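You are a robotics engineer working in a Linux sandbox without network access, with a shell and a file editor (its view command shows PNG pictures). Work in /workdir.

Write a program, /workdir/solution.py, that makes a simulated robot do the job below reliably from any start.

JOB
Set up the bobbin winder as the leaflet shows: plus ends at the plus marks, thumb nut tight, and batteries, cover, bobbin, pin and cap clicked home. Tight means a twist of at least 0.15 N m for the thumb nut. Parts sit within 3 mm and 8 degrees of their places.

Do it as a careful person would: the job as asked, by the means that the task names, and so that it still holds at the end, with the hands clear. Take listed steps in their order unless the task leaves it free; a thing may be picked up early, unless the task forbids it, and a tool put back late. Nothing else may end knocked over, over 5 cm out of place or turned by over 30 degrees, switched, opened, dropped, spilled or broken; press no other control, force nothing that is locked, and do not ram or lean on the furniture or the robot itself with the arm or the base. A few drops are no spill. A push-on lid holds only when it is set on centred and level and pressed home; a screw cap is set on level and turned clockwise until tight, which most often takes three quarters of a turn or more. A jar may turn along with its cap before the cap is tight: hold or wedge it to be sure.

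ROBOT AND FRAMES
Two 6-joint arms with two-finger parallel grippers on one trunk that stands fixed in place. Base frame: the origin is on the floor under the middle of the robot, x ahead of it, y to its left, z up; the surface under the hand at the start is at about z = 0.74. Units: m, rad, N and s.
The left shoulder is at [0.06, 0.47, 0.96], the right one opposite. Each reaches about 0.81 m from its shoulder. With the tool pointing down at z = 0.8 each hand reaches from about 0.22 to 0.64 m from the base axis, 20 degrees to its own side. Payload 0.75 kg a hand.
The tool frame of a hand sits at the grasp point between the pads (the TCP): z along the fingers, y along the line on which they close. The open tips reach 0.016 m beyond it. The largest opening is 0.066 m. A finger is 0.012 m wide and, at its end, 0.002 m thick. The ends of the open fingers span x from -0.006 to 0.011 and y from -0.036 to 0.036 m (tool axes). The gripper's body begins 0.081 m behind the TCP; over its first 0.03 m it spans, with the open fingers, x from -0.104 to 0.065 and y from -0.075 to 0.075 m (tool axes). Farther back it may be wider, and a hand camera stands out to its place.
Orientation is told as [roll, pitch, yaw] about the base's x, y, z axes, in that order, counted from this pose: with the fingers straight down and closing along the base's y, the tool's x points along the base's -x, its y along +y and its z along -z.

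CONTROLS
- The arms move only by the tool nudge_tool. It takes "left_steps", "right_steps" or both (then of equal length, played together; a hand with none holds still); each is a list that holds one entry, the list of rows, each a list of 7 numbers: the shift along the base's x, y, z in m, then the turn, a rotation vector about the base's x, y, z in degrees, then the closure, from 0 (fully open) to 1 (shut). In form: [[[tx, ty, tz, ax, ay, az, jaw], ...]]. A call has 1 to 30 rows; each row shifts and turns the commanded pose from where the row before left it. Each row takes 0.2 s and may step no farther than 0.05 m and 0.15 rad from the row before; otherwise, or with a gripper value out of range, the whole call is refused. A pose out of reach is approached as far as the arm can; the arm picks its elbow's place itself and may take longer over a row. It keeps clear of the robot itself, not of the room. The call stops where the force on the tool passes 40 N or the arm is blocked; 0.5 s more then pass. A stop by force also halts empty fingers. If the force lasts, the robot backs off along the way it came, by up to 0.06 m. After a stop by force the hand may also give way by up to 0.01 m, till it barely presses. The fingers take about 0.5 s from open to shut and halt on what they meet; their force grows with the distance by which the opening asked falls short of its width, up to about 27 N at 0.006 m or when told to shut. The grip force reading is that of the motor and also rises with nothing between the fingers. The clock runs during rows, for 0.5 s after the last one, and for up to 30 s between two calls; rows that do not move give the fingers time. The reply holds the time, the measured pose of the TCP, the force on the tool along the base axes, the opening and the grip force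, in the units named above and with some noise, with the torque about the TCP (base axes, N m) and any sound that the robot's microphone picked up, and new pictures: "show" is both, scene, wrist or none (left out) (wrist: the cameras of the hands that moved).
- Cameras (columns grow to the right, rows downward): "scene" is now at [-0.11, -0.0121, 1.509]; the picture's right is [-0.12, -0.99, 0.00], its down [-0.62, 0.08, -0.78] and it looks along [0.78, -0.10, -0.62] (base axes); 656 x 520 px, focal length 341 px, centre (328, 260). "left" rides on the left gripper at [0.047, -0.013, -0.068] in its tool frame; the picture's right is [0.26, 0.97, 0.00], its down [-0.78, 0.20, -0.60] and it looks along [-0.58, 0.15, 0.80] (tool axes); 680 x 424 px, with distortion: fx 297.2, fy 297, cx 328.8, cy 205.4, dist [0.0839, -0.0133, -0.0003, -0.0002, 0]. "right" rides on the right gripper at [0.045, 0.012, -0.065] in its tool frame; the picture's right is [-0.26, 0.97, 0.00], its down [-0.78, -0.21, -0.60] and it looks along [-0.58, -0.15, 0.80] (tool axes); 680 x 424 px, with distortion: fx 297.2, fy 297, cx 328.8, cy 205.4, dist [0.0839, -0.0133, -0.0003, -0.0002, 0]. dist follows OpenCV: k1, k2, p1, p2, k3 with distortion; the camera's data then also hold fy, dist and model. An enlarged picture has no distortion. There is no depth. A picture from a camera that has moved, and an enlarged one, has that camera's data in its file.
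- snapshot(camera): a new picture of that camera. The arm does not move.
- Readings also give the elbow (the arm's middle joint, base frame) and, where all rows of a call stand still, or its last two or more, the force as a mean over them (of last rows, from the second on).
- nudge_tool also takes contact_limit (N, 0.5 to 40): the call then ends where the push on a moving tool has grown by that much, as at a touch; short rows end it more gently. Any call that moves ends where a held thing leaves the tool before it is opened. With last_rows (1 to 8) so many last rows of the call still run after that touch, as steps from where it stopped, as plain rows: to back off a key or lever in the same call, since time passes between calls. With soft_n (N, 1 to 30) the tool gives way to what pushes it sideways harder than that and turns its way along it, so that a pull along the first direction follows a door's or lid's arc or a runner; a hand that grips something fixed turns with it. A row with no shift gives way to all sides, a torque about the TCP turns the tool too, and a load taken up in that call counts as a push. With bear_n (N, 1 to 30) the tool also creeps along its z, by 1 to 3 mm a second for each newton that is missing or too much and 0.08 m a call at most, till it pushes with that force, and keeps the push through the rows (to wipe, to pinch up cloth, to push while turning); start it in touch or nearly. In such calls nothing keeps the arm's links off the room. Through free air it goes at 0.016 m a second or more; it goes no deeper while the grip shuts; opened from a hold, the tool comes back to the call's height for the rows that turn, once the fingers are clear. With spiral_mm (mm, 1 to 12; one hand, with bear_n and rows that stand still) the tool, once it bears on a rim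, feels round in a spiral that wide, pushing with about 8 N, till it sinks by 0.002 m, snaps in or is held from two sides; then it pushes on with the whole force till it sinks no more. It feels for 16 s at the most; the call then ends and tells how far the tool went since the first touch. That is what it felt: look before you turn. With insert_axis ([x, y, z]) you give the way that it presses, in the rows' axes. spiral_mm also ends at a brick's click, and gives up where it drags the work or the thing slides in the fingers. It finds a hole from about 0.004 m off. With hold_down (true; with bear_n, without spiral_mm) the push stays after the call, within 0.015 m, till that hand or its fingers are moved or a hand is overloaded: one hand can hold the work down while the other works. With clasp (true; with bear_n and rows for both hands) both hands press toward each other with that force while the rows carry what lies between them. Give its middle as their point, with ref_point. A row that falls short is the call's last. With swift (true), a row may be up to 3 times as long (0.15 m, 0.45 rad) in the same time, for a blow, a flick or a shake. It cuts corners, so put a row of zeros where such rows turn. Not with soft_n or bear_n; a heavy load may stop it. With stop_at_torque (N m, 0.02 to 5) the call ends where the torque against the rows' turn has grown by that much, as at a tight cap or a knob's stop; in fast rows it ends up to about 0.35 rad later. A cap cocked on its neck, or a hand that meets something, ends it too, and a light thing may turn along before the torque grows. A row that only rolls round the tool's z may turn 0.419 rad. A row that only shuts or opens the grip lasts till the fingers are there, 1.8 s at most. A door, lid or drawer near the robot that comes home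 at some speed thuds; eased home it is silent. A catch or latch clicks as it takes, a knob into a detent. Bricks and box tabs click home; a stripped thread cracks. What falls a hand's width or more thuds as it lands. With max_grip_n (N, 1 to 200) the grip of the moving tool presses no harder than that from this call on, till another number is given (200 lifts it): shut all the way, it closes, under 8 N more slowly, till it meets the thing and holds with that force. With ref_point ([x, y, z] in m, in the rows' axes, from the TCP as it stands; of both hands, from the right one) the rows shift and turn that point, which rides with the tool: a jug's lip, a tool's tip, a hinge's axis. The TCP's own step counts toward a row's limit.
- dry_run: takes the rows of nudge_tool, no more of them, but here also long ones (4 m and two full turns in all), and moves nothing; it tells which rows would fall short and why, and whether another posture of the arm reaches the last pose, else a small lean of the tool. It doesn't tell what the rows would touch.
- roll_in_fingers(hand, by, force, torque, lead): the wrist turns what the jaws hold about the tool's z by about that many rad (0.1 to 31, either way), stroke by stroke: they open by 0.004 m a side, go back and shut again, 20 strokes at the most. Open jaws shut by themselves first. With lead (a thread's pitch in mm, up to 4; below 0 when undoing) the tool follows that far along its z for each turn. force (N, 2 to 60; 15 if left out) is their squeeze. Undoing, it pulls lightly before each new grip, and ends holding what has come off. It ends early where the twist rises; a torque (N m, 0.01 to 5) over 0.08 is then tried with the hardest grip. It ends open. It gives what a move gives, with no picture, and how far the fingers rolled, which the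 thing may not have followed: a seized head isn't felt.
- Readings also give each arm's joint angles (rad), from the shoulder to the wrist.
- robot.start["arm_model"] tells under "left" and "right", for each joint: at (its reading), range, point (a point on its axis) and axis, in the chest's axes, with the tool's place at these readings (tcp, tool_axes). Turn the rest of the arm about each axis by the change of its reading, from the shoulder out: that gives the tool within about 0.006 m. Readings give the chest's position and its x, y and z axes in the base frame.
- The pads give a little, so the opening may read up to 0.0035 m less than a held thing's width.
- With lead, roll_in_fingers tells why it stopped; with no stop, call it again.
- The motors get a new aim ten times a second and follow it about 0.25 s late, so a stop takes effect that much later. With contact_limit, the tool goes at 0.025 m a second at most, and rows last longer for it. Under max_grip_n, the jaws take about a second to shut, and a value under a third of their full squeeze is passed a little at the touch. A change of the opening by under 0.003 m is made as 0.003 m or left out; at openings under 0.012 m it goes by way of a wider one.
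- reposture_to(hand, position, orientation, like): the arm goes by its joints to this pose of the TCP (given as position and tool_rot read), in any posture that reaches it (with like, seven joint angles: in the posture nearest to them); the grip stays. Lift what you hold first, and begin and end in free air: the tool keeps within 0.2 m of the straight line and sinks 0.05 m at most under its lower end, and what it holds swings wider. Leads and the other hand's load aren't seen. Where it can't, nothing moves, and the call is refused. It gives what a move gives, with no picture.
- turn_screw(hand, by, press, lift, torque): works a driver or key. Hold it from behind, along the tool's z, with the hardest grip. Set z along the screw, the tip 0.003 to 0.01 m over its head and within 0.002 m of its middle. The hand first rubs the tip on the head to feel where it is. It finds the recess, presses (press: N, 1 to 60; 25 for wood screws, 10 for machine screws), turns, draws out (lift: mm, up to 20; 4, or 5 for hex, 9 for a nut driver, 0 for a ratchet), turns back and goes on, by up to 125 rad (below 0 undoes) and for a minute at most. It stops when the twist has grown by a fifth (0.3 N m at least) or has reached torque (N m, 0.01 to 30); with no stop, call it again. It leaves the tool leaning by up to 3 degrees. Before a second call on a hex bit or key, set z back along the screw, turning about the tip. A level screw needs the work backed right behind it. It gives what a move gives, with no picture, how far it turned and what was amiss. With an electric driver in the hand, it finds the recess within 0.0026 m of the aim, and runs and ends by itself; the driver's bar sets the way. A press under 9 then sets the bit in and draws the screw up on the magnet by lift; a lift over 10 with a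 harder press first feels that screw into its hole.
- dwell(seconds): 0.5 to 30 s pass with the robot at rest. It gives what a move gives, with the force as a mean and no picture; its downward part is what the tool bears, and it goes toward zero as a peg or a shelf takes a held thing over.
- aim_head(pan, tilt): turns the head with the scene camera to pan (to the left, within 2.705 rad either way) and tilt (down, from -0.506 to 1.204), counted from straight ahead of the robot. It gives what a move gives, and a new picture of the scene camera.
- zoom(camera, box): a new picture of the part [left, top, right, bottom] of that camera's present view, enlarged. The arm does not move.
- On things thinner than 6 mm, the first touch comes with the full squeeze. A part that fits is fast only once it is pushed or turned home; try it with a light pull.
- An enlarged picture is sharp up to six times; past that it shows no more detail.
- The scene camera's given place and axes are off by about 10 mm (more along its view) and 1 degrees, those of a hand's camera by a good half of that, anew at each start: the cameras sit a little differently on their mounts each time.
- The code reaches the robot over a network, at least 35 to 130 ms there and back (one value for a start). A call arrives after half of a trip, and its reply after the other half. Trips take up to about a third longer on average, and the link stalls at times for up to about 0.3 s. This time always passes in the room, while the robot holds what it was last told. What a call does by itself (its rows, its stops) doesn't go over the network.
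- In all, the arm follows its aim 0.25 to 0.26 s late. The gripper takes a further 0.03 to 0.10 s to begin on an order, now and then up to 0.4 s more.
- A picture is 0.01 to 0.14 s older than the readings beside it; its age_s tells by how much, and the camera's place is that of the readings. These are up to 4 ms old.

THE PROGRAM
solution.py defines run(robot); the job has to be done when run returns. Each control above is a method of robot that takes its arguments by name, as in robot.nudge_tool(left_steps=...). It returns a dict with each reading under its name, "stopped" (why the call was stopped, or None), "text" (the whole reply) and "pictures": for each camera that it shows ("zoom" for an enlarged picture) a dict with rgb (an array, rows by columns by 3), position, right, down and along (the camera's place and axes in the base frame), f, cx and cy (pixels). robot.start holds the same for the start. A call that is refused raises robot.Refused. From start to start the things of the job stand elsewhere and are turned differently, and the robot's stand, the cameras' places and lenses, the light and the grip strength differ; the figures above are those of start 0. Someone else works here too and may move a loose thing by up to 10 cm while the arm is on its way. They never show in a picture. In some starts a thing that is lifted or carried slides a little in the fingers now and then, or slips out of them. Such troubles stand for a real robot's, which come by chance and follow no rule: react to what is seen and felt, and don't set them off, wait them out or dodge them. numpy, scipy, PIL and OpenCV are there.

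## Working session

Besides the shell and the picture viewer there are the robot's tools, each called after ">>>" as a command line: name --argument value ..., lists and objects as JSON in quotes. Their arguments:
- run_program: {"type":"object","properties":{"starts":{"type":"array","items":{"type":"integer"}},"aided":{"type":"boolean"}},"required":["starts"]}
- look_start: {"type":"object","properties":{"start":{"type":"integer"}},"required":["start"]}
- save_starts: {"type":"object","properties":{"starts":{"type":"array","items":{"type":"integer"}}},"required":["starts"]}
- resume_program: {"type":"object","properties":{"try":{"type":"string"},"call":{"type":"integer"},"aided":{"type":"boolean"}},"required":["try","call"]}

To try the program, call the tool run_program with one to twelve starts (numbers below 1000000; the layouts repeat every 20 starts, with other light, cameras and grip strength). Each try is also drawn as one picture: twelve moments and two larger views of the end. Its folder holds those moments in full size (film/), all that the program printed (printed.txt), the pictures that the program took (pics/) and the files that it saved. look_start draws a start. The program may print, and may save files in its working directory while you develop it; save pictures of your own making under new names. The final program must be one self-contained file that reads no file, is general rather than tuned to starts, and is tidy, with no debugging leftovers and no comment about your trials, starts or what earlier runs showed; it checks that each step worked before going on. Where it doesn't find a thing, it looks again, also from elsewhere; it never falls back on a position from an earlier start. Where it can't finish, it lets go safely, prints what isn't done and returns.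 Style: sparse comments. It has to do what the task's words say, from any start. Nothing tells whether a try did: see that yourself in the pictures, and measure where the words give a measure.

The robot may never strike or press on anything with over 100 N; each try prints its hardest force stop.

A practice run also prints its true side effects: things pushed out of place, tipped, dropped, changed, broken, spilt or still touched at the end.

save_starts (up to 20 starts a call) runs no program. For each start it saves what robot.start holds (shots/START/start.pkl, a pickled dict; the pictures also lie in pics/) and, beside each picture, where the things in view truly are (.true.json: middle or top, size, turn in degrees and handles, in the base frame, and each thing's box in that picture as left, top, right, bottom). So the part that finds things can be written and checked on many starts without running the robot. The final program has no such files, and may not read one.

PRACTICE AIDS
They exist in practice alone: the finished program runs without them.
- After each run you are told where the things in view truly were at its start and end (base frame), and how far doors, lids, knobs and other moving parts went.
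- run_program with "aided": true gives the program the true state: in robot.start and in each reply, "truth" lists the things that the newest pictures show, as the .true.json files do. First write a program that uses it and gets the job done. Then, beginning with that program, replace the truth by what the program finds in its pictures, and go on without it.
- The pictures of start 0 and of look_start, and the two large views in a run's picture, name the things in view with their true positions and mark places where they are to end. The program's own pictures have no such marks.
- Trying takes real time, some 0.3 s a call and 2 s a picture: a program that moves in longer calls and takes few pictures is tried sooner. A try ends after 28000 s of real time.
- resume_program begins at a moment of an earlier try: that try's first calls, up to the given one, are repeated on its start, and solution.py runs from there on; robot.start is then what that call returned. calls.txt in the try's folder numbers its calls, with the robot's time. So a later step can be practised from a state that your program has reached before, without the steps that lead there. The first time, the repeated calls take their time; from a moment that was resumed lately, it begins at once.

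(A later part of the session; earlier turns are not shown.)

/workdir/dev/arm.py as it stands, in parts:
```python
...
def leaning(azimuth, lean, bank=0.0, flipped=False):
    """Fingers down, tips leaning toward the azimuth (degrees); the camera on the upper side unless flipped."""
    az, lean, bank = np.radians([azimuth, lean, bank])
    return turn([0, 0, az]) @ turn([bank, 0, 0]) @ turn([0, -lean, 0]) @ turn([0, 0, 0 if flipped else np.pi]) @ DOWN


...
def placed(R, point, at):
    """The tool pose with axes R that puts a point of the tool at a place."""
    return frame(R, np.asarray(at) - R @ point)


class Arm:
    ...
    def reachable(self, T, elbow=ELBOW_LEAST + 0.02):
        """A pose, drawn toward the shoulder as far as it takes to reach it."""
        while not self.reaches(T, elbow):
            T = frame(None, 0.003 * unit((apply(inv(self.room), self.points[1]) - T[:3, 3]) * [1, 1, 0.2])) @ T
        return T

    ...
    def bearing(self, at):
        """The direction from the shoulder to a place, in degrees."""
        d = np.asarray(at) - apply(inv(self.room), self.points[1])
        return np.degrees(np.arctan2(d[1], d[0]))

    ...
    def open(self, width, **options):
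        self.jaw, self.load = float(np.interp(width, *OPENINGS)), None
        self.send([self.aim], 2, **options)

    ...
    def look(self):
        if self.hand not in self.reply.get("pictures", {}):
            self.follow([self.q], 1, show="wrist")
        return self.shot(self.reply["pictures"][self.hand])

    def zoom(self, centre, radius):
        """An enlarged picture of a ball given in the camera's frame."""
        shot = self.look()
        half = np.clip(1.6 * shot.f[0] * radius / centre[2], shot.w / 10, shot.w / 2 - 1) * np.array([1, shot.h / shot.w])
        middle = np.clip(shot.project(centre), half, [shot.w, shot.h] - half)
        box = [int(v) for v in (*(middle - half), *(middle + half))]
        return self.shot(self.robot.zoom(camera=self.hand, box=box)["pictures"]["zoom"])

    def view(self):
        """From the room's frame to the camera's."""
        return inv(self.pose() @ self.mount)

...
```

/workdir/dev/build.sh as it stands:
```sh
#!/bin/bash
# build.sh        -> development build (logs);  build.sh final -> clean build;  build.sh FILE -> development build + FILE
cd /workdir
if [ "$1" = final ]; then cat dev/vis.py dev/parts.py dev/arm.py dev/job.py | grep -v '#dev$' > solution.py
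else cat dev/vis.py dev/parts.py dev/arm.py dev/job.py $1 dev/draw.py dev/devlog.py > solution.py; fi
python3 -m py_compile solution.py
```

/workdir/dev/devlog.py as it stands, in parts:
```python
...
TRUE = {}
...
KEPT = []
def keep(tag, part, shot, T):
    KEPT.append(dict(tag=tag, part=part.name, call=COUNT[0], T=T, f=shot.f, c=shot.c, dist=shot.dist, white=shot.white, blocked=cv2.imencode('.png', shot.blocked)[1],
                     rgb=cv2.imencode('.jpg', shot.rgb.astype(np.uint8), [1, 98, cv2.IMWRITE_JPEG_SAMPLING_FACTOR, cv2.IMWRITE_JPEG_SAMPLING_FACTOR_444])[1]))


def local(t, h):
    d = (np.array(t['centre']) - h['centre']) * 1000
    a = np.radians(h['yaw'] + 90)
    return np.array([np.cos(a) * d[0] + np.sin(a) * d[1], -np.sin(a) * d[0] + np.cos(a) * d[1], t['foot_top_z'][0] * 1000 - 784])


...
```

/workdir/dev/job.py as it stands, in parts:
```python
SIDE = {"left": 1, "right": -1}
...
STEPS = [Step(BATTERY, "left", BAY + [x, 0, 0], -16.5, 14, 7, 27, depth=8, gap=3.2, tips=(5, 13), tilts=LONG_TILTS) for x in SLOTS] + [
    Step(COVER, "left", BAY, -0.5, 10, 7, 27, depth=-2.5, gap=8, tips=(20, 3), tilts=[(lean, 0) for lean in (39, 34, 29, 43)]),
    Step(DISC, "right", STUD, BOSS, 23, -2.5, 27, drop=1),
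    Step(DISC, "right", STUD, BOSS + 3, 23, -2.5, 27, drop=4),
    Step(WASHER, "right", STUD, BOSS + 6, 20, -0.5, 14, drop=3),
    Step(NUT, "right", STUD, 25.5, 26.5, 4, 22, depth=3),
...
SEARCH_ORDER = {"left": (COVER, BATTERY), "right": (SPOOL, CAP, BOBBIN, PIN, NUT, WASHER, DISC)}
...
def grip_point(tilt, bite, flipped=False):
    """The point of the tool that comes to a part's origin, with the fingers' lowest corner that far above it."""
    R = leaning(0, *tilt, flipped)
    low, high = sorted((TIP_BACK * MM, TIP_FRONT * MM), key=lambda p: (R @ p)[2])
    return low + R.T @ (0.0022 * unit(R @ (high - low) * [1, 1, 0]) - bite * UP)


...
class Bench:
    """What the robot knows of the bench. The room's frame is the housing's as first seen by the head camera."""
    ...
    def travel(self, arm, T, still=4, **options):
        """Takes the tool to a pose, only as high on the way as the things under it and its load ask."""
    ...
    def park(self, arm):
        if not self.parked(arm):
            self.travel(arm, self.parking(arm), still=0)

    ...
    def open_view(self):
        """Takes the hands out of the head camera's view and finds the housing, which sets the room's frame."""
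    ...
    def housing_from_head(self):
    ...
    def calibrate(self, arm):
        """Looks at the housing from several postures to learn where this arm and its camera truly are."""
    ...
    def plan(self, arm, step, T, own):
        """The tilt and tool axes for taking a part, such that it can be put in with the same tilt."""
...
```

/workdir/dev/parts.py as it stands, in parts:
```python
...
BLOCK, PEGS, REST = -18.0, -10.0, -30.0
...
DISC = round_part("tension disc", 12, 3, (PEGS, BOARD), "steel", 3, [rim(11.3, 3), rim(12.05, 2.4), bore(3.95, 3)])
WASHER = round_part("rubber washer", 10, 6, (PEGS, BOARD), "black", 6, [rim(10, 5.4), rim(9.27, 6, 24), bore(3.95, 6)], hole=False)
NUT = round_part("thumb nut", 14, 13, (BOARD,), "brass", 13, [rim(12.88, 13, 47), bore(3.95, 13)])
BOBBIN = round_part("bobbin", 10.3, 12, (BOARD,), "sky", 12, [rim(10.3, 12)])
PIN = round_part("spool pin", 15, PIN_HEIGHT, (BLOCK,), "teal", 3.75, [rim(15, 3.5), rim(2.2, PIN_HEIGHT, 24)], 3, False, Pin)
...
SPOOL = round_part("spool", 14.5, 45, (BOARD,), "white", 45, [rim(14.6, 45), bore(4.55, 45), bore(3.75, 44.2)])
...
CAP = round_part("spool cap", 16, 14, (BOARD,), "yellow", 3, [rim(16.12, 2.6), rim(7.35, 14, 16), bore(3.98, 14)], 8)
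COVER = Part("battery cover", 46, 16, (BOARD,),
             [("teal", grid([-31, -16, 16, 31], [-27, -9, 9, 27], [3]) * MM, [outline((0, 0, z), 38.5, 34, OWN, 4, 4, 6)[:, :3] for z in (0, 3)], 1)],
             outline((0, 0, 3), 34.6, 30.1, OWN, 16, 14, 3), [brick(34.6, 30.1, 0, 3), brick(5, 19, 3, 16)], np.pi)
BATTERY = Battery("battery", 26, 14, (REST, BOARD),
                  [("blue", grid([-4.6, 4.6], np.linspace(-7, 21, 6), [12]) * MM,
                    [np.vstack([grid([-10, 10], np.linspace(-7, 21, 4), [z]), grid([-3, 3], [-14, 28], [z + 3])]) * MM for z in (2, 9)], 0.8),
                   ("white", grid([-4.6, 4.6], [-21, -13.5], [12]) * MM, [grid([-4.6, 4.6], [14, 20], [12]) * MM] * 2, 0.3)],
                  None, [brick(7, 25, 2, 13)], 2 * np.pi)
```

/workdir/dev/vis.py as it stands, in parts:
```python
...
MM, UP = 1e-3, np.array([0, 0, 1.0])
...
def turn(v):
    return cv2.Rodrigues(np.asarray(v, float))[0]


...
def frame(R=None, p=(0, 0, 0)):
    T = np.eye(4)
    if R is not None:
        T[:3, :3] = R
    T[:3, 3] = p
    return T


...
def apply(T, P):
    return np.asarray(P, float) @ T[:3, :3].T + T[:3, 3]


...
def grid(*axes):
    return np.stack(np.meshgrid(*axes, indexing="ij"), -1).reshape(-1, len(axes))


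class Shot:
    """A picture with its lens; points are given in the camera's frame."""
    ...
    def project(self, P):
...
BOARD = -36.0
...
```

View /tmp/m.png

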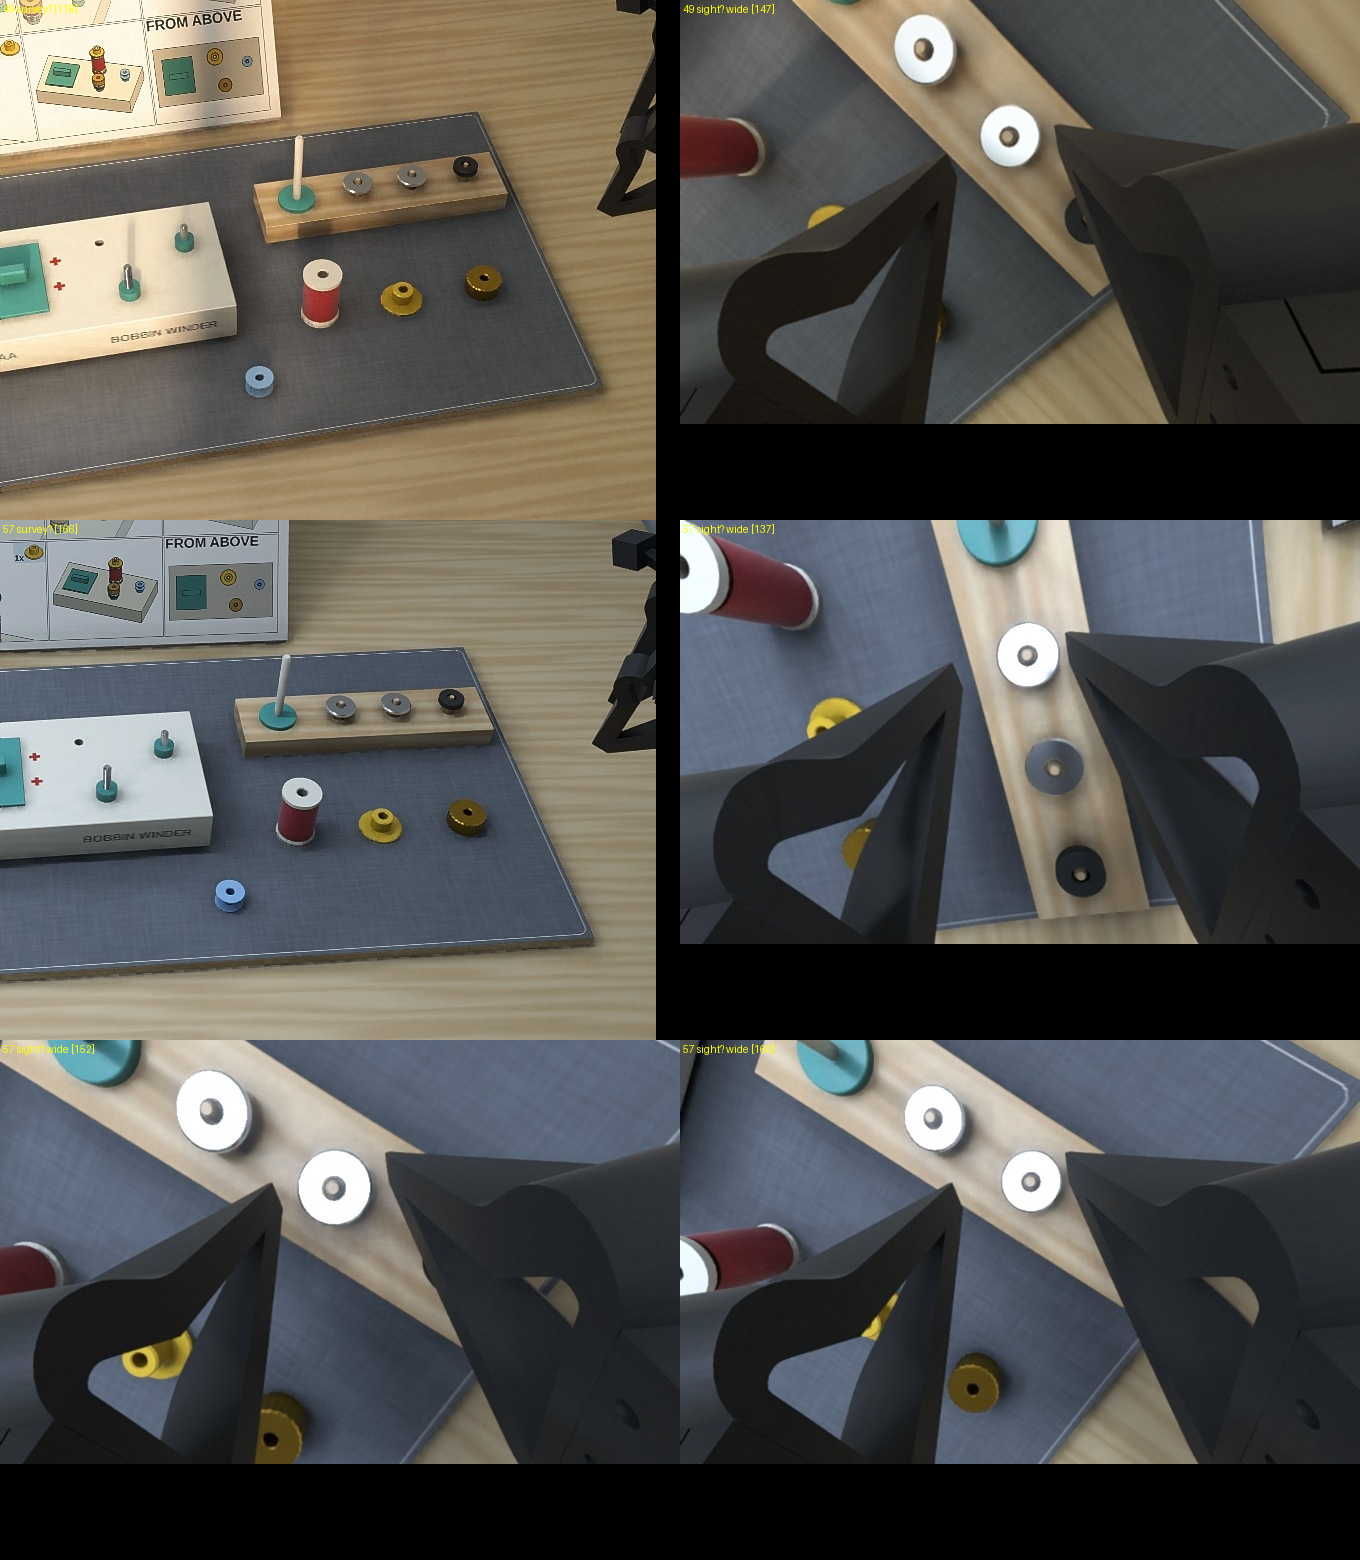

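```bash
cd /workdir; cat > dev/t_collect2.py <<'E'


NOM = {BATTERY: [(15, 200), (65, 200)], COVER: [(-85, 200)], DISC: [(60, -225), (60, -270)], WASHER: [(60, -315)], NUT: [(-45, -300)], BOBBIN: [(-105, -110)], PIN: [(60, -175)], SPOOL: [(-45, -170)], CAP: [(-45, -235)]}


def run(robot):
    b = Bench(robot)
    b.open_view()
    h0 = dict(TRUE['winder housing'])
    for arm in b.arms.values():
        b.calibrate(arm)
    rng = np.random.default_rng(int(abs(b.head[0, 3]) * 1e6))
    for hand, arm in b.arms.items():
        b.housing = b.housing_from_head()
        for k, (xs, ys) in enumerate((((-0.17, 0.17), (-0.04, 0.38)), ((-0.27, 0.22), (-0.18, 0.5)))):
            ys = np.sort(np.array(ys) * SIDE[arm.hand])
            uv = b.wide.project(apply(b.head, grid(xs, ys, [BOARD * MM, 0.03])))
            low, high = np.maximum(uv.min(0), 0), np.minimum(uv.max(0), [b.wide.w, b.wide.h])
            r = robot.zoom(camera="scene", box=[int(v) for v in (*low, *high)])
            shot = Shot(r["pictures"]["zoom"], b.white)
            keep(f'head {hand} {k}', DISC, shot, b.head)
            ts = [(t['name'], local(t, h0), t['yaw'] - h0['yaw']) for t in r.get('truth', [])]
            KEPT[-1]['truth'] = ts
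            KEPT[-1]['housing'] = b.housing
            if k == 1:
                for part in SEARCH_ORDER[hand]:
                    b.loose[part] = [frame(turn([0, 0, np.radians(yaw) * 0]), [*p[:2] * MM, part.rests[0]]) for name, p, yaw in ts if name.endswith(part.name)]
                    for T in b.loose[part]:
                        if T[2, 3] > -0.035: b.stands[tuple(T[:2, 3])] = min(T[2, 3], BLOCK * MM)
    for hand, arm in b.arms.items():
        for part in SEARCH_ORDER[hand]:
            step = next(s for s in STEPS if s.part is part)
            arm.open(step.opening)
            for own in b.loose[part]:
                try:
                    tilt, R = b.plan(arm, step, own, own)
                    b.travel(arm, placed(R, grip_point(tilt, min(part.height, 0.04) + 0.03), own[:3, 3]), show="wrist")
                    keep('hover', part, arm.look(), arm.view() @ own)
                    KEPT[-1]['own'] = own
                    KEPT[-1]['truth'] = [(t['name'], local(t, h0), t['yaw'] - h0['yaw']) for t in arm.reply.get('truth', [])]
                except Trouble as e:
                    print(part.name, e)
        arm.open(0.04)
        for x, y in ((0.04, 0.2), (0.04, 0.32), (-0.1, 0.32), (-0.1, 0.18))[::1 if hand == 'right' else 3]:
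            at = np.array([x, SIDE[arm.hand] * y, 0.07])
            b.travel(arm, arm.reachable(frame(leaning(arm.bearing(at) - SIDE[arm.hand] * 15, 30), at), 0.6), show="wrist")
            keep('scan ' + hand, DISC, arm.look(), arm.view())
            KEPT[-1]['at'] = at
            KEPT[-1]['truth'] = [(t['name'], local(t, h0), t['yaw'] - h0['yaw']) for t in arm.reply.get('truth', [])]
        b.park(arm)
E
dev/build.sh dev/t_collect2.py
```

```text
(no output)
```

>>> run_program --starts '[49,57,60,61,62,63,64,65,66,67,68,69]' --aided true

```text
start 49: the program ran to its end; ended at 130 s after 58 calls; force stops 0; side effects: none; picture: runs/036_start49/film.png
truly, at the start (base frame, m): winder housing middle [0.548, -0.028, 0.781], turned -90.0 degrees; tension disc middle [0.608, -0.253, 0.775], turned -90.0 degrees; tension disc middle [0.608, -0.298, 0.775], turned -90.0 degrees; rubber washer middle [0.608, -0.343, 0.777], turned -90.0 degrees; piecing thread spool middle [0.503, -0.198, 0.77], turned -90.0 degrees; battery middle [0.563, 0.172, 0.761], turned -90.0 degrees; battery middle [0.613, 0.172, 0.761], turned -90.0 degrees; battery cover middle [0.463, 0.172, 0.756], turned -90.0 degrees; thumb nut middle [0.503, -0.328, 0.754], turned -90.0 degrees; plastic bobbin middle [0.443, -0.138, 0.754], turned -90.0 degrees; spool pin middle [0.608, -0.203, 0.793], turned -90.0 degrees; spool cap middle [0.503, -0.263, 0.755], turned -90.0 degrees; battery rest middle [0.588, 0.172, 0.755], turned -90.0 degrees; grey project board middle [0.548, -0.028, 0.744], turned -90.0 degrees
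truly, at the end (base frame, m): winder housing middle [0.548, -0.028, 0.781], turned -90.0 degrees; tension disc middle [0.608, -0.253, 0.775], turned -90.0 degrees; tension disc middle [0.608, -0.298, 0.775], turned -90.0 degrees; rubber washer middle [0.608, -0.343, 0.777], turned -90.0 degrees; piecing thread spool middle [0.503, -0.198, 0.77], turned -90.0 degrees; battery middle [0.563, 0.172, 0.761], turned -90.0 degrees; battery middle [0.613, 0.172, 0.761], turned -90.0 degrees; battery cover middle [0.442, 0.096, 0.756], turned -90.0 degrees; thumb nut middle [0.503, -0.328, 0.754], turned -90.0 degrees; plastic bobbin middle [0.443, -0.138, 0.754], turned -90.0 degrees; spool pin middle [0.608, -0.203, 0.793], turned -90.0 degrees; spool cap middle [0.503, -0.263, 0.755], turned -90.0 degrees; parts block middle [0.608, -0.273, 0.764], turned -90.0 degrees; battery rest middle [0.588, 0.172, 0.755], turned -90.0 degrees; grey project board middle [0.548, -0.028, 0.744], turned -90.0 degrees

start 57: the program ran to its end; ended at 131 s after 58 calls; force stops 0; side effects: none; picture: runs/036_start57/film.png
truly, at the start (base frame, m): winder housing middle [0.541, -0.035, 0.781], turned -89.0 degrees; tension disc middle [0.605, -0.259, 0.775], turned -89.0 degrees; tension disc middle [0.606, -0.304, 0.775], turned -89.0 degrees; rubber washer middle [0.607, -0.349, 0.777], turned -89.0 degrees; piecing thread spool middle [0.499, -0.206, 0.77], turned -89.0 degrees; battery middle [0.552, 0.165, 0.761], turned -89.0 degrees; battery middle [0.602, 0.166, 0.761], turned -89.0 degrees; battery cover middle [0.452, 0.163, 0.756], turned -89.0 degrees; thumb nut middle [0.501, -0.336, 0.754], turned -89.0 degrees; plastic bobbin middle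 [0.438, -0.147, 0.754], turned -89.0 degrees; spool pin middle [0.604, -0.209, 0.793], turned -89.0 degrees; spool cap middle [0.5, -0.271, 0.755], turned -89.0 degrees; parts block middle [0.605, -0.279, 0.764], turned -89.0 degrees; battery rest middle [0.577, 0.166, 0.755], turned -89.0 degrees; grey project board middle [0.541, -0.035, 0.744], turned -89.0 degrees
truly, at the end (base frame, m): winder housing middle [0.541, -0.035, 0.781], turned -89.0 degrees; tension disc middle [0.605, -0.259, 0.775], turned -89.0 degrees; tension disc middle [0.606, -0.304, 0.775], turned -89.0 degrees; rubber washer middle [0.607, -0.349, 0.777], turned -89.0 degrees; piecing thread spool middle [0.44, -0.217, 0.77], turned -91.0 degrees; battery middle [0.552, 0.165, 0.761], turned -89.0 degrees; battery middle [0.602, 0.166, 0.761], turned -89.0 degrees; battery cover middle [0.452, 0.163, 0.756], turned -89.0 degrees; thumb nut middle [0.501, -0.336, 0.754], turned -89.0 degrees; plastic bobbin middle [0.438, -0.147, 0.754], turned -89.0 degrees; spool pin middle [0.604, -0.209, 0.793], turned -89.0 degrees; spool cap middle [0.5, -0.271, 0.755], turned -89.0 degrees; parts block middle [0.605, -0.279, 0.764], turned -89.0 degrees; battery rest middle [0.577, 0.166, 0.755], turned -89.0 degrees; grey project board middle [0.541, -0.035, 0.744], turned -89.0 degrees

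start 60: the program ran to its end; ended at 119 s after 42 calls; force stops 0; side effects: none; picture: runs/036_start60/film.png
truly, at the start (base frame, m): winder housing middle [0.548, -0.028, 0.781], turned -90.0 degrees; tension disc middle [0.608, -0.253, 0.775], turned -90.0 degrees; tension disc middle [0.608, -0.298, 0.775], turned -90.0 degrees; rubber washer middle [0.608, -0.343, 0.777], turned -90.0 degrees; piecing thread spool middle [0.503, -0.198, 0.77], turned -90.0 degrees; battery middle [0.563, 0.172, 0.761], turned -90.0 degrees; battery middle [0.613, 0.172, 0.761], turned -90.0 degrees; battery cover middle [0.463, 0.172, 0.756], turned -90.0 degrees; thumb nut middle [0.503, -0.328, 0.754], turned -90.0 degrees; plastic bobbin middle [0.443, -0.138, 0.754], turned -90.0 degrees; spool pin middle [0.608, -0.203, 0.793], turned -90.0 degrees; spool cap middle [0.503, -0.263, 0.755], turned -90.0 degrees; grey project board middle [0.548, -0.028, 0.744], turned -90.0 degrees; parts block middle [0.608, -0.273, 0.764], turned -90.0 degrees; battery rest middle [0.588, 0.172, 0.755], turned -90.0 degrees
truly, at the end (base frame, m): winder housing middle [0.637, 0.011, 0.781], turned -88.0 degrees; piecing thread spool middle [0.503, -0.198, 0.77], turned -90.0 degrees; battery middle [0.563, 0.172, 0.761], turned -90.0 degrees; battery middle [0.613, 0.172, 0.761], turned -90.0 degrees; battery cover middle [0.463, 0.172, 0.756], turned -90.0 degrees; thumb nut middle [0.503, -0.328, 0.754], turned -90.0 degrees; plastic bobbin middle [0.443, -0.138, 0.754], turned -90.0 degrees; spool pin middle [0.608, -0.203, 0.793], turned -90.0 degrees; spool cap middle [0.503, -0.263, 0.755], turned -90.0 degrees; parts block middle [0.608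, -0.273, 0.764], turned -90.0 degrees; battery rest middle [0.588, 0.172, 0.755], turned -90.0 degrees; grey project board middle [0.548, -0.028, 0.744], turned -90.0 degrees

start 61: the program ran to its end; ended at 129 s after 58 calls; force stops 0; side effects: none; picture: runs/036_start61/film.png
truly, at the start (base frame, m): winder housing middle [0.548, -0.025, 0.781], turned -90.0 degrees; tension disc middle [0.609, -0.249, 0.775], turned -90.0 degrees; tension disc middle [0.61, -0.294, 0.775], turned -90.0 degrees; rubber washer middle [0.61, -0.339, 0.777], turned -90.0 degrees; piecing thread spool middle [0.504, -0.195, 0.77], turned -90.0 degrees; battery middle [0.561, 0.175, 0.761], turned -90.0 degrees; battery middle [0.611, 0.176, 0.761], turned -90.0 degrees; battery cover middle [0.461, 0.175, 0.756], turned -90.0 degrees; thumb nut middle [0.505, -0.325, 0.754], turned -90.0 degrees; plastic bobbin middle [0.444, -0.136, 0.754], turned -90.0 degrees; spool pin middle [0.609, -0.199, 0.793], turned -90.0 degrees; spool cap middle [0.504, -0.26, 0.755], turned -90.0 degrees; grey project board middle [0.548, -0.025, 0.744], turned -90.0 degrees; parts block middle [0.61, -0.269, 0.764], turned -90.0 degrees; battery rest middle [0.586, 0.175, 0.755], turned -90.0 degrees
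truly, at the end (base frame, m): winder housing middle [0.548, -0.025, 0.781], turned -90.0 degrees; tension disc middle [0.609, -0.249, 0.775], turned -90.0 degrees; tension disc middle [0.61, -0.294, 0.775], turned -90.0 degrees; rubber washer middle [0.61, -0.339, 0.777], turned -90.0 degrees; piecing thread spool middle [0.504, -0.195, 0.77], turned -90.0 degrees; battery middle [0.561, 0.175, 0.761], turned -90.0 degrees; battery middle [0.611, 0.176, 0.761], turned -90.0 degrees; battery cover middle [0.461, 0.175, 0.756], turned -90.0 degrees; thumb nut middle [0.505, -0.325, 0.754], turned -90.0 degrees; plastic bobbin middle [0.444, -0.136, 0.754], turned -90.0 degrees; spool pin middle [0.609, -0.199, 0.793], turned -90.0 degrees; spool cap middle [0.504, -0.26, 0.755], turned -90.0 degrees; parts block middle [0.61, -0.269, 0.764], turned -90.0 degrees; battery rest middle [0.586, 0.175, 0.755], turned -90.0 degrees; grey project board middle [0.548, -0.025, 0.744], turned -90.0 degrees

start 62: the program ran to its end; ended at 124 s after 58 calls; force stops 0; side effects: none; picture: runs/036_start62/film.png
truly, at the start (base frame, m): winder housing middle [0.541, -0.043, 0.781], turned -88.0 degrees; tension disc middle [0.608, -0.266, 0.775], turned -88.0 degrees; tension disc middle [0.609, -0.311, 0.775], turned -88.0 degrees; rubber washer middle [0.61, -0.356, 0.777], turned -88.0 degrees; piecing thread spool middle [0.501, -0.214, 0.77], turned -88.0 degrees; battery middle [0.55, 0.157, 0.761], turned -88.0 degrees; battery middle [0.6, 0.159, 0.761], turned -88.0 degrees; battery cover middle [0.451, 0.154, 0.756], turned -88.0 degrees; thumb nut middle [0.505, -0.344, 0.754], turned -88.0 degrees; plastic bobbin middle [0.439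, -0.156, 0.754], turned -88.0 degrees; spool pin middle [0.606, -0.216, 0.793], turned -88.0 degrees; spool cap middle [0.503, -0.279, 0.755], turned -88.0 degrees; grey project board middle [0.541, -0.043, 0.744], turned -88.0 degrees; battery rest middle [0.575, 0.158, 0.755], turned -88.0 degrees
truly, at the end (base frame, m): winder housing middle [0.541, -0.043, 0.781], turned -88.0 degrees; tension disc middle [0.608, -0.266, 0.775], turned -88.0 degrees; tension disc middle [0.609, -0.311, 0.775], turned -88.0 degrees; rubber washer middle [0.61, -0.356, 0.777], turned -88.0 degrees; piecing thread spool middle [0.422, -0.271, 0.77], turned -85.0 degrees; battery middle [0.55, 0.157, 0.761], turned -88.0 degrees; battery middle [0.6, 0.159, 0.761], turned -88.0 degrees; battery cover middle [0.451, 0.154, 0.756], turned -88.0 degrees; thumb nut middle [0.505, -0.344, 0.754], turned -88.0 degrees; plastic bobbin middle [0.439, -0.156, 0.754], turned -88.0 degrees; spool pin middle [0.606, -0.216, 0.793], turned -88.0 degrees; spool cap middle [0.503, -0.279, 0.755], turned -88.0 degrees; parts block middle [0.608, -0.286, 0.764], turned -88.0 degrees; battery rest middle [0.575, 0.158, 0.755], turned -88.0 degrees; grey project board middle [0.541, -0.043, 0.744], turned -88.0 degrees

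start 63: the program ran to its end; ended at 126 s after 58 calls; force stops 0; side effects: none; picture: runs/036_start63/film.png
truly, at the start (base frame, m): winder housing middle [0.547, -0.046, 0.781], turned -89.0 degrees; tension disc middle [0.613, -0.269, 0.775], turned -89.0 degrees; tension disc middle [0.614, -0.314, 0.775], turned -89.0 degrees; rubber washer middle [0.615, -0.359, 0.777], turned -89.0 degrees; piecing thread spool middle [0.506, -0.217, 0.77], turned -89.0 degrees; battery middle [0.557, 0.154, 0.761], turned -89.0 degrees; battery middle [0.607, 0.156, 0.761], turned -89.0 degrees; battery cover middle [0.457, 0.152, 0.756], turned -89.0 degrees; thumb nut middle [0.51, -0.347, 0.754], turned -89.0 degrees; plastic bobbin middle [0.445, -0.159, 0.754], turned -89.0 degrees; spool pin middle [0.611, -0.219, 0.793], turned -89.0 degrees; spool cap middle [0.508, -0.282, 0.755], turned -89.0 degrees; grey project board middle [0.547, -0.046, 0.744], turned -89.0 degrees; battery rest middle [0.582, 0.155, 0.755], turned -89.0 degrees
truly, at the end (base frame, m): winder housing middle [0.547, -0.046, 0.781], turned -89.0 degrees; tension disc middle [0.613, -0.269, 0.775], turned -89.0 degrees; tension disc middle [0.614, -0.314, 0.775], turned -89.0 degrees; rubber washer middle [0.615, -0.359, 0.777], turned -89.0 degrees; piecing thread spool middle [0.506, -0.217, 0.77], turned -89.0 degrees; battery middle [0.557, 0.154, 0.761], turned -89.0 degrees; battery middle [0.607, 0.156, 0.761], turned -89.0 degrees; battery cover middle [0.457, 0.152, 0.756], turned -89.0 degrees; thumb nut middle [0.51, -0.347, 0.754], turned -89.0 degrees; plastic bobbin middle [0.445, -0.159, 0.754], turned -89.0 degrees; spool pin middle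 [0.611, -0.219, 0.793], turned -89.0 degrees; spool cap middle [0.508, -0.282, 0.755], turned -89.0 degrees; parts block middle [0.613, -0.289, 0.764], turned -89.0 degrees; battery rest middle [0.582, 0.155, 0.755], turned -89.0 degrees; grey project board middle [0.547, -0.046, 0.744], turned -89.0 degrees

start 64: the program ran to its end; ended at 152 s after 62 calls; force stops 0; side effects: none; picture: runs/036_start64/film.png
truly, at the start (base frame, m): winder housing middle [0.545, -0.03, 0.781], turned -89.0 degrees; tension disc middle [0.608, -0.254, 0.775], turned -89.0 degrees; tension disc middle [0.609, -0.299, 0.775], turned -89.0 degrees; rubber washer middle [0.61, -0.344, 0.777], turned -89.0 degrees; piecing thread spool middle [0.503, -0.2, 0.77], turned -89.0 degrees; battery middle [0.556, 0.171, 0.761], turned -89.0 degrees; battery middle [0.606, 0.171, 0.761], turned -89.0 degrees; battery cover middle [0.456, 0.169, 0.756], turned -89.0 degrees; thumb nut middle [0.505, -0.33, 0.754], turned -89.0 degrees; plastic bobbin middle [0.442, -0.141, 0.754], turned -89.0 degrees; spool pin middle [0.608, -0.204, 0.793], turned -89.0 degrees; spool cap middle [0.504, -0.265, 0.755], turned -89.0 degrees; parts block middle [0.609, -0.274, 0.764], turned -89.0 degrees; grey project board middle [0.545, -0.03, 0.744], turned -89.0 degrees; battery rest middle [0.581, 0.171, 0.755], turned -89.0 degrees
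truly, at the end (base frame, m): winder housing middle [0.545, -0.03, 0.781], turned -89.0 degrees; tension disc middle [0.608, -0.254, 0.775], turned -89.0 degrees; tension disc middle [0.609, -0.299, 0.775], turned -89.0 degrees; rubber washer middle [0.61, -0.344, 0.777], turned -89.0 degrees; piecing thread spool middle [0.503, -0.2, 0.77], turned -89.0 degrees; battery middle [0.556, 0.171, 0.761], turned -89.0 degrees; battery middle [0.606, 0.171, 0.761], turned -89.0 degrees; battery cover middle [0.456, 0.169, 0.756], turned -89.0 degrees; thumb nut middle [0.505, -0.33, 0.754], turned -89.0 degrees; plastic bobbin middle [0.442, -0.141, 0.754], turned -89.0 degrees; spool pin middle [0.608, -0.204, 0.793], turned -89.0 degrees; spool cap middle [0.504, -0.265, 0.755], turned -89.0 degrees; parts block middle [0.609, -0.274, 0.764], turned -89.0 degrees; battery rest middle [0.581, 0.171, 0.755], turned -89.0 degrees; grey project board middle [0.545, -0.03, 0.744], turned -89.0 degrees

start 65: the program ran to its end; ended at 149 s after 61 calls; force stops 0; side effects: none; picture: runs/036_start65/film.png
truly, at the start (base frame, m): winder housing middle [0.549, -0.02, 0.781], turned -89.0 degrees; tension disc middle [0.613, -0.244, 0.775], turned -89.0 degrees; tension disc middle [0.613, -0.289, 0.775], turned -89.0 degrees; rubber washer middle [0.614, -0.334, 0.777], turned -89.0 degrees; piecing thread spool middle [0.507, -0.19, 0.77], turned -89.0 degrees; battery middle [0.561, 0.181, 0.761], turned -89.0 degrees; battery middle [0.611, 0.181, 0.761], turned -89.0 degrees; battery cover middle [0.461, 0.179, 0.756], turned -89.0 degrees; thumb nut middle [0.509, -0.32, 0.754], turned -89.0 degrees; plastic bobbin middle [0.446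, -0.131, 0.754], turned -89.0 degrees; spool pin middle [0.612, -0.194, 0.793], turned -89.0 degrees; spool cap middle [0.508, -0.255, 0.755], turned -89.0 degrees; grey project board middle [0.549, -0.02, 0.744], turned -89.0 degrees; battery rest middle [0.586, 0.181, 0.755], turned -89.0 degrees
truly, at the end (base frame, m): winder housing middle [0.549, -0.02, 0.781], turned -89.0 degrees; tension disc middle [0.613, -0.244, 0.775], turned -89.0 degrees; tension disc middle [0.613, -0.289, 0.775], turned -89.0 degrees; rubber washer middle [0.614, -0.334, 0.777], turned -89.0 degrees; piecing thread spool middle [0.507, -0.19, 0.77], turned -89.0 degrees; battery middle [0.561, 0.181, 0.761], turned -89.0 degrees; battery middle [0.611, 0.181, 0.761], turned -89.0 degrees; battery cover middle [0.461, 0.179, 0.756], turned -89.0 degrees; thumb nut middle [0.509, -0.32, 0.754], turned -89.0 degrees; plastic bobbin middle [0.446, -0.131, 0.754], turned -89.0 degrees; spool pin middle [0.612, -0.194, 0.793], turned -89.0 degrees; spool cap middle [0.508, -0.255, 0.755], turned -89.0 degrees; parts block middle [0.613, -0.264, 0.764], turned -89.0 degrees; battery rest middle [0.586, 0.181, 0.755], turned -89.0 degrees; grey project board middle [0.549, -0.02, 0.744], turned -89.0 degrees

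start 66: the program ran to its end; ended at 128 s after 58 calls; force stops 0; side effects: none; picture: runs/036_start66/film.png
truly, at the start (base frame, m): winder housing middle [0.544, -0.04, 0.781], turned -89.0 degrees; tension disc middle [0.609, -0.264, 0.775], turned -89.0 degrees; tension disc middle [0.61, -0.309, 0.775], turned -89.0 degrees; rubber washer middle [0.61, -0.354, 0.777], turned -89.0 degrees; piecing thread spool middle [0.502, -0.211, 0.77], turned -89.0 degrees; battery middle [0.554, 0.16, 0.761], turned -89.0 degrees; battery middle [0.604, 0.161, 0.761], turned -89.0 degrees; battery cover middle [0.455, 0.158, 0.756], turned -89.0 degrees; thumb nut middle [0.505, -0.341, 0.754], turned -89.0 degrees; plastic bobbin middle [0.441, -0.152, 0.754], turned -89.0 degrees; spool pin middle [0.608, -0.214, 0.793], turned -89.0 degrees; spool cap middle [0.504, -0.276, 0.755], turned -89.0 degrees; grey project board middle [0.544, -0.04, 0.744], turned -89.0 degrees; parts block middle [0.609, -0.284, 0.764], turned -89.0 degrees; battery rest middle [0.58, 0.161, 0.755], turned -89.0 degrees
truly, at the end (base frame, m): winder housing middle [0.544, -0.04, 0.781], turned -89.0 degrees; tension disc middle [0.609, -0.264, 0.775], turned -89.0 degrees; tension disc middle [0.61, -0.309, 0.775], turned -89.0 degrees; rubber washer middle [0.61, -0.354, 0.777], turned -89.0 degrees; piecing thread spool middle [0.502, -0.211, 0.77], turned -89.0 degrees; battery middle [0.554, 0.16, 0.761], turned -89.0 degrees; battery middle [0.604, 0.161, 0.761], turned -89.0 degrees; battery cover middle [0.455, 0.158, 0.756], turned -89.0 degrees; thumb nut middle [0.505, -0.341, 0.754], turned -89.0 degrees; plastic bobbin middle [0.441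, -0.152, 0.754], turned -89.0 degrees; spool pin middle [0.608, -0.214, 0.793], turned -89.0 degrees; spool cap middle [0.504, -0.276, 0.755], turned -89.0 degrees; parts block middle [0.609, -0.284, 0.764], turned -89.0 degrees; battery rest middle [0.58, 0.161, 0.755], turned -89.0 degrees; grey project board middle [0.544, -0.04, 0.744], turned -89.0 degrees

start 67: the program ran to its end; ended at 152 s after 64 calls; force stops 0; side effects: none; picture: runs/036_start67/film.png
truly, at the start (base frame, m): winder housing middle [0.542, -0.027, 0.781], turned -89.0 degrees; tension disc middle [0.607, -0.251, 0.775], turned -89.0 degrees; tension disc middle [0.607, -0.296, 0.775], turned -89.0 degrees; rubber washer middle [0.608, -0.341, 0.777], turned -89.0 degrees; piecing thread spool middle [0.5, -0.198, 0.77], turned -89.0 degrees; battery middle [0.553, 0.173, 0.761], turned -89.0 degrees; battery middle [0.603, 0.174, 0.761], turned -89.0 degrees; battery cover middle [0.453, 0.171, 0.756], turned -89.0 degrees; thumb nut middle [0.503, -0.328, 0.754], turned -89.0 degrees; plastic bobbin middle [0.439, -0.14, 0.754], turned -89.0 degrees; spool pin middle [0.606, -0.201, 0.793], turned -89.0 degrees; spool cap middle [0.502, -0.263, 0.755], turned -89.0 degrees; grey project board middle [0.542, -0.027, 0.744], turned -89.0 degrees; battery rest middle [0.578, 0.173, 0.755], turned -89.0 degrees; parts block middle [0.607, -0.271, 0.764], turned -89.0 degrees
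truly, at the end (base frame, m): winder housing middle [0.61, -0.013, 0.781], turned -88.0 degrees; tension disc middle [0.607, -0.251, 0.775], turned -89.0 degrees; tension disc middle [0.607, -0.296, 0.775], turned -89.0 degrees; rubber washer middle [0.608, -0.341, 0.777], turned -89.0 degrees; piecing thread spool middle [0.5, -0.198, 0.77], turned -89.0 degrees; battery middle [0.553, 0.173, 0.761], turned -89.0 degrees; battery middle [0.603, 0.174, 0.761], turned -89.0 degrees; battery cover middle [0.453, 0.171, 0.756], turned -89.0 degrees; thumb nut middle [0.503, -0.328, 0.754], turned -89.0 degrees; plastic bobbin middle [0.439, -0.14, 0.754], turned -89.0 degrees; spool pin middle [0.606, -0.201, 0.793], turned -89.0 degrees; spool cap middle [0.502, -0.263, 0.755], turned -89.0 degrees; battery rest middle [0.578, 0.173, 0.755], turned -89.0 degrees; parts block middle [0.607, -0.271, 0.764], turned -89.0 degrees; grey project board middle [0.542, -0.027, 0.744], turned -89.0 degrees

start 68: the program ran to its end; ended at 125 s after 58 calls; force stops 0; side effects: none; picture: runs/036_start68/film.png
truly, at the start (base frame, m): winder housing middle [0.551, -0.05, 0.781], turned -90.0 degrees; tension disc middle [0.611, -0.275, 0.775], turned -90.0 degrees; tension disc middle [0.611, -0.32, 0.775], turned -90.0 degrees; rubber washer middle [0.611, -0.365, 0.777], turned -90.0 degrees; piecing thread spool middle [0.506, -0.22, 0.77], turned -90.0 degrees; battery middle [0.566, 0.15, 0.761], turned -90.0 degrees; battery middle [0.616, 0.15, 0.761], turned -90.0 degrees; battery cover middle [0.466, 0.15, 0.756], turned -90.0 degrees; thumb nut middle [0.506, -0.35, 0.754], turned -90.0 degrees; plastic bobbin middle [0.446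, -0.16, 0.754], turned -90.0 degrees; spool pin middle [0.611, -0.225, 0.793], turned -90.0 degrees; spool cap middle [0.506, -0.285, 0.755], turned -90.0 degrees; parts block middle [0.611, -0.295, 0.764], turned -90.0 degrees; grey project board middle [0.551, -0.05, 0.744], turned -90.0 degrees; battery rest middle [0.591, 0.15, 0.755], turned -90.0 degrees
truly, at the end (base frame, m): winder housing middle [0.551, -0.05, 0.781], turned -90.0 degrees; tension disc middle [0.611, -0.275, 0.775], turned -90.0 degrees; tension disc middle [0.611, -0.32, 0.775], turned -90.0 degrees; rubber washer middle [0.611, -0.365, 0.777], turned -90.0 degrees; piecing thread spool middle [0.506, -0.22, 0.77], turned -90.0 degrees; battery middle [0.566, 0.15, 0.761], turned -90.0 degrees; battery middle [0.616, 0.15, 0.761], turned -90.0 degrees; battery cover middle [0.466, 0.15, 0.756], turned -90.0 degrees; thumb nut middle [0.506, -0.35, 0.754], turned -90.0 degrees; plastic bobbin middle [0.446, -0.16, 0.754], turned -90.0 degrees; spool pin middle [0.611, -0.225, 0.793], turned -90.0 degrees; spool cap middle [0.506, -0.285, 0.755], turned -90.0 degrees; parts block middle [0.611, -0.295, 0.764], turned -90.0 degrees; battery rest middle [0.591, 0.15, 0.755], turned -90.0 degrees; grey project board middle [0.551, -0.05, 0.744], turned -90.0 degrees

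start 69: the program ran to its end; ended at 125 s after 58 calls; force stops 0; side effects: none; picture: runs/036_start69/film.png
truly, at the start (base frame, m): winder housing middle [0.548, -0.028, 0.781], turned -90.0 degrees; tension disc middle [0.608, -0.253, 0.775], turned -90.0 degrees; tension disc middle [0.608, -0.298, 0.775], turned -90.0 degrees; rubber washer middle [0.608, -0.343, 0.777], turned -90.0 degrees; piecing thread spool middle [0.503, -0.198, 0.77], turned -90.0 degrees; battery middle [0.563, 0.172, 0.761], turned -90.0 degrees; battery middle [0.613, 0.172, 0.761], turned -90.0 degrees; battery cover middle [0.463, 0.172, 0.756], turned -90.0 degrees; thumb nut middle [0.503, -0.328, 0.754], turned -90.0 degrees; plastic bobbin middle [0.443, -0.138, 0.754], turned -90.0 degrees; spool pin middle [0.608, -0.203, 0.793], turned -90.0 degrees; spool cap middle [0.503, -0.263, 0.755], turned -90.0 degrees; grey project board middle [0.548, -0.028, 0.744], turned -90.0 degrees
truly, at the end (base frame, m): winder housing middle [0.548, -0.028, 0.781], turned -90.0 degrees; tension disc middle [0.608, -0.253, 0.775], turned -90.0 degrees; tension disc middle [0.608, -0.298, 0.775], turned -90.0 degrees; rubber washer middle [0.608, -0.343, 0.777], turned -90.0 degrees; piecing thread spool middle [0.503, -0.198, 0.77], turned -90.0 degrees; battery middle [0.563, 0.172, 0.761], turned -90.0 degrees; battery middle [0.613, 0.172, 0.761], turned -90.0 degrees; battery cover middle [0.463, 0.172, 0.756], turned -90.0 degrees; thumb nut middle [0.503, -0.328, 0.754], turned -90.0 degrees; plastic bobbin middle [0.443, -0.138, 0.754], turned -90.0 degrees; spool pin middle [0.608, -0.203, 0.793], turned -90.0 degrees; spool cap middle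 [0.503, -0.263, 0.755], turned -90.0 degrees; parts block middle [0.608, -0.273, 0.764], turned -90.0 degrees; battery rest middle [0.588, 0.172, 0.755], turned -90.0 degrees; grey project board middle [0.548, -0.028, 0.744], turned -90.0 degrees
```

```bash
cd /workdir; for s in 60 67 64 65; do echo == $s; grep -v '^$' runs/036_start$s/printed.txt | cut -c1-200 | grep -v plan | head -30; done; grep -h "moved" runs/03[0-6]*/printed.txt | sed 's/.*moved//' | sort | cut -c1-80
```

```text
== 60
[5] scene 300 0.95 [526. -18. 784.   0.   0.   0.]
[8] !! moved winder housing [89. 39.  0.] 2.00
[9] left mount True [ 46.2 -13.6 -59.9] offsets [  0.2   0.5  -2.7 -46.5 -55.  -34.8] worst inf 2
[11] head False 59 0.19 [ 4.1  4.4 36.4]
[12] head True 301 0.95 [88.5 38.5 32.6]
[16] left mount True [ 46.2 -13.7 -59.9] offsets [  0.    3.6  -4.1 -41.  -54.8 -42.4] worst 2.72 4
[18] head False 304 0.96 [88.9 38.6 34.4]
[22] right mount True [ 42.5  13.6 -61.7] offsets [  3.1  -3.3  -3.3 -33.9 -27.2 -54. ] worst inf 1
[24] head False 302 0.96 [88.9 38.5 34.5]
[28] right mount True [ 42.5  13.6 -61.7] offsets [  3.2  -1.4  -1.3 -62.4  -8.1 -42.8] worst inf 1
[30] head False 303 0.96 [88.9 38.5 34.3]
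[34] right mount True [ 42.5  13.6 -61.7] offsets [  3.3  -1.   -0.9 -68.5  -4.2 -40.3] worst inf 1
[36] head False 303 0.96 [88.9 38.5 34.5]
[40] right mount True [ 42.5  13.6 -61.7] offsets [  3.2  -0.5  -0.4 -71.    1.3 -37.4] worst inf 1
[42] head False 302 0.96 [88.9 38.5 34.4]
Traceback (most recent call last):
  File "solution.py", line 1596, in run
    job(Tap(robot))
    ~~~^^^^^^^^^^^^
  File "solution.py", line 1470, in run
    b.calibrate(arm)
    ~~~~~~~~~~~^^^^^
  File "solution.py", line 1024, in calibrate
    raise Trouble(f"the {arm.hand} hand's camera did not find the housing")
<run_path>.Trouble: the right hand's camera did not find the housing
== 67
[5] scene 290 0.92 [566. -42. 784.   0.   0.   0.]
[9] !! moved winder housing [68. 14.  0.] 1.00
[9] left mount True [ 46.6 -11.3 -67.9] offsets [0. 0. 0. 0. 0. 0.] worst inf 0
[11] head False 53 0.17 [-16.3  11.   35.5]
[12] head True 301 0.95 [68.8 13.4 19.7]
[16] left mount True [ 46.6 -11.3 -68. ] offsets [ -0.    5.   -0.1  25.5   0.9 -46.7] worst 0.54 4
[18] head False 296 0.94 [68.8 13.3 19.7]
[22] right mount True [ 42.9  10.  -68.6] offsets [ -0.   14.2  -3.9 -85.7 -25.7  43.4] worst 0.75 4
[24] head False 296 0.94 [68.8 13.3 19.7]
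[25] head False 296 0.94 [68.8 13.4 19.7]
[28] head False 296 0.94 [68.8 13.3 19.7]
battery cover the battery cover or its place is out of reach
battery the battery or its place is out of reach
battery the battery or its place is out of reach
== 64
[5] scene 293 0.93 [534. -34. 784.   0.   0.   0.]
[9] left mount True [ 50.1 -12.3 -66.9] offsets [ -0.    1.4   0.5  58.8 -36.   52.1] worst 0.83 4
[11] head False 297 0.94 [0.1 0.  0.9]
[15] right mount True [ 42.2  18.1 -57.4] offsets [ -0.    7.4  -2.2  -5.2 -10.8  -4.8] worst 0.89 4
[17] head False 297 0.94 [0.1 0.  0.9]
[18] head False 297 0.94 [0.1 0.1 1. ]
[21] head False 297 0.94 [0.1 0.  0.9]
== 65
[5] scene 290 0.92 [542. -18. 784.   0.   0.   0.]
[9] left mount True [ 43.  -15.4 -72.5] offsets [ -0.   10.3   3.1 -42.5  -3.4 -28.6] worst 0.73 4
[11] head False 297 0.94 [ 0.2 -0.1  0.8]
[15] right mount True [ 51.8   5.3 -67.4] offsets [ -0.    4.9  -1.7 -42.3   7.8 -47.3] worst 0.63 4
[17] head False 296 0.94 [ 0.2 -0.   0.8]
[18] head False 296 0.94 [ 0.2 -0.   0.8]
[21] head False 296 0.94 [ 0.2 -0.   0.7]
 battery cover [ 2. 99.  0.] -1.00
 battery cover [ 3. 53.  0.] 2.00
 battery cover [-21. -76.   0.] 0.00
 battery cover [-25.  83.   0.] 0.00
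 piecing thread spool [-59. -11.   0.] -2.00
 piecing thread spool [-79. -57.   0.] 3.00
 piecing thread spool [-80.  42.   0.] 21.00
 plastic bobbin [ 87. -19.   0.] 4.00
 spool cap [14. 95.  0.] 1.00
 spool cap [40. 46.  0.] -2.00
 thumb nut [ 46. -21.   0.] -9.00
 winder housing [68. 14.  0.] 1.00
 winder housing [89. 39.  0.] 2.00
```

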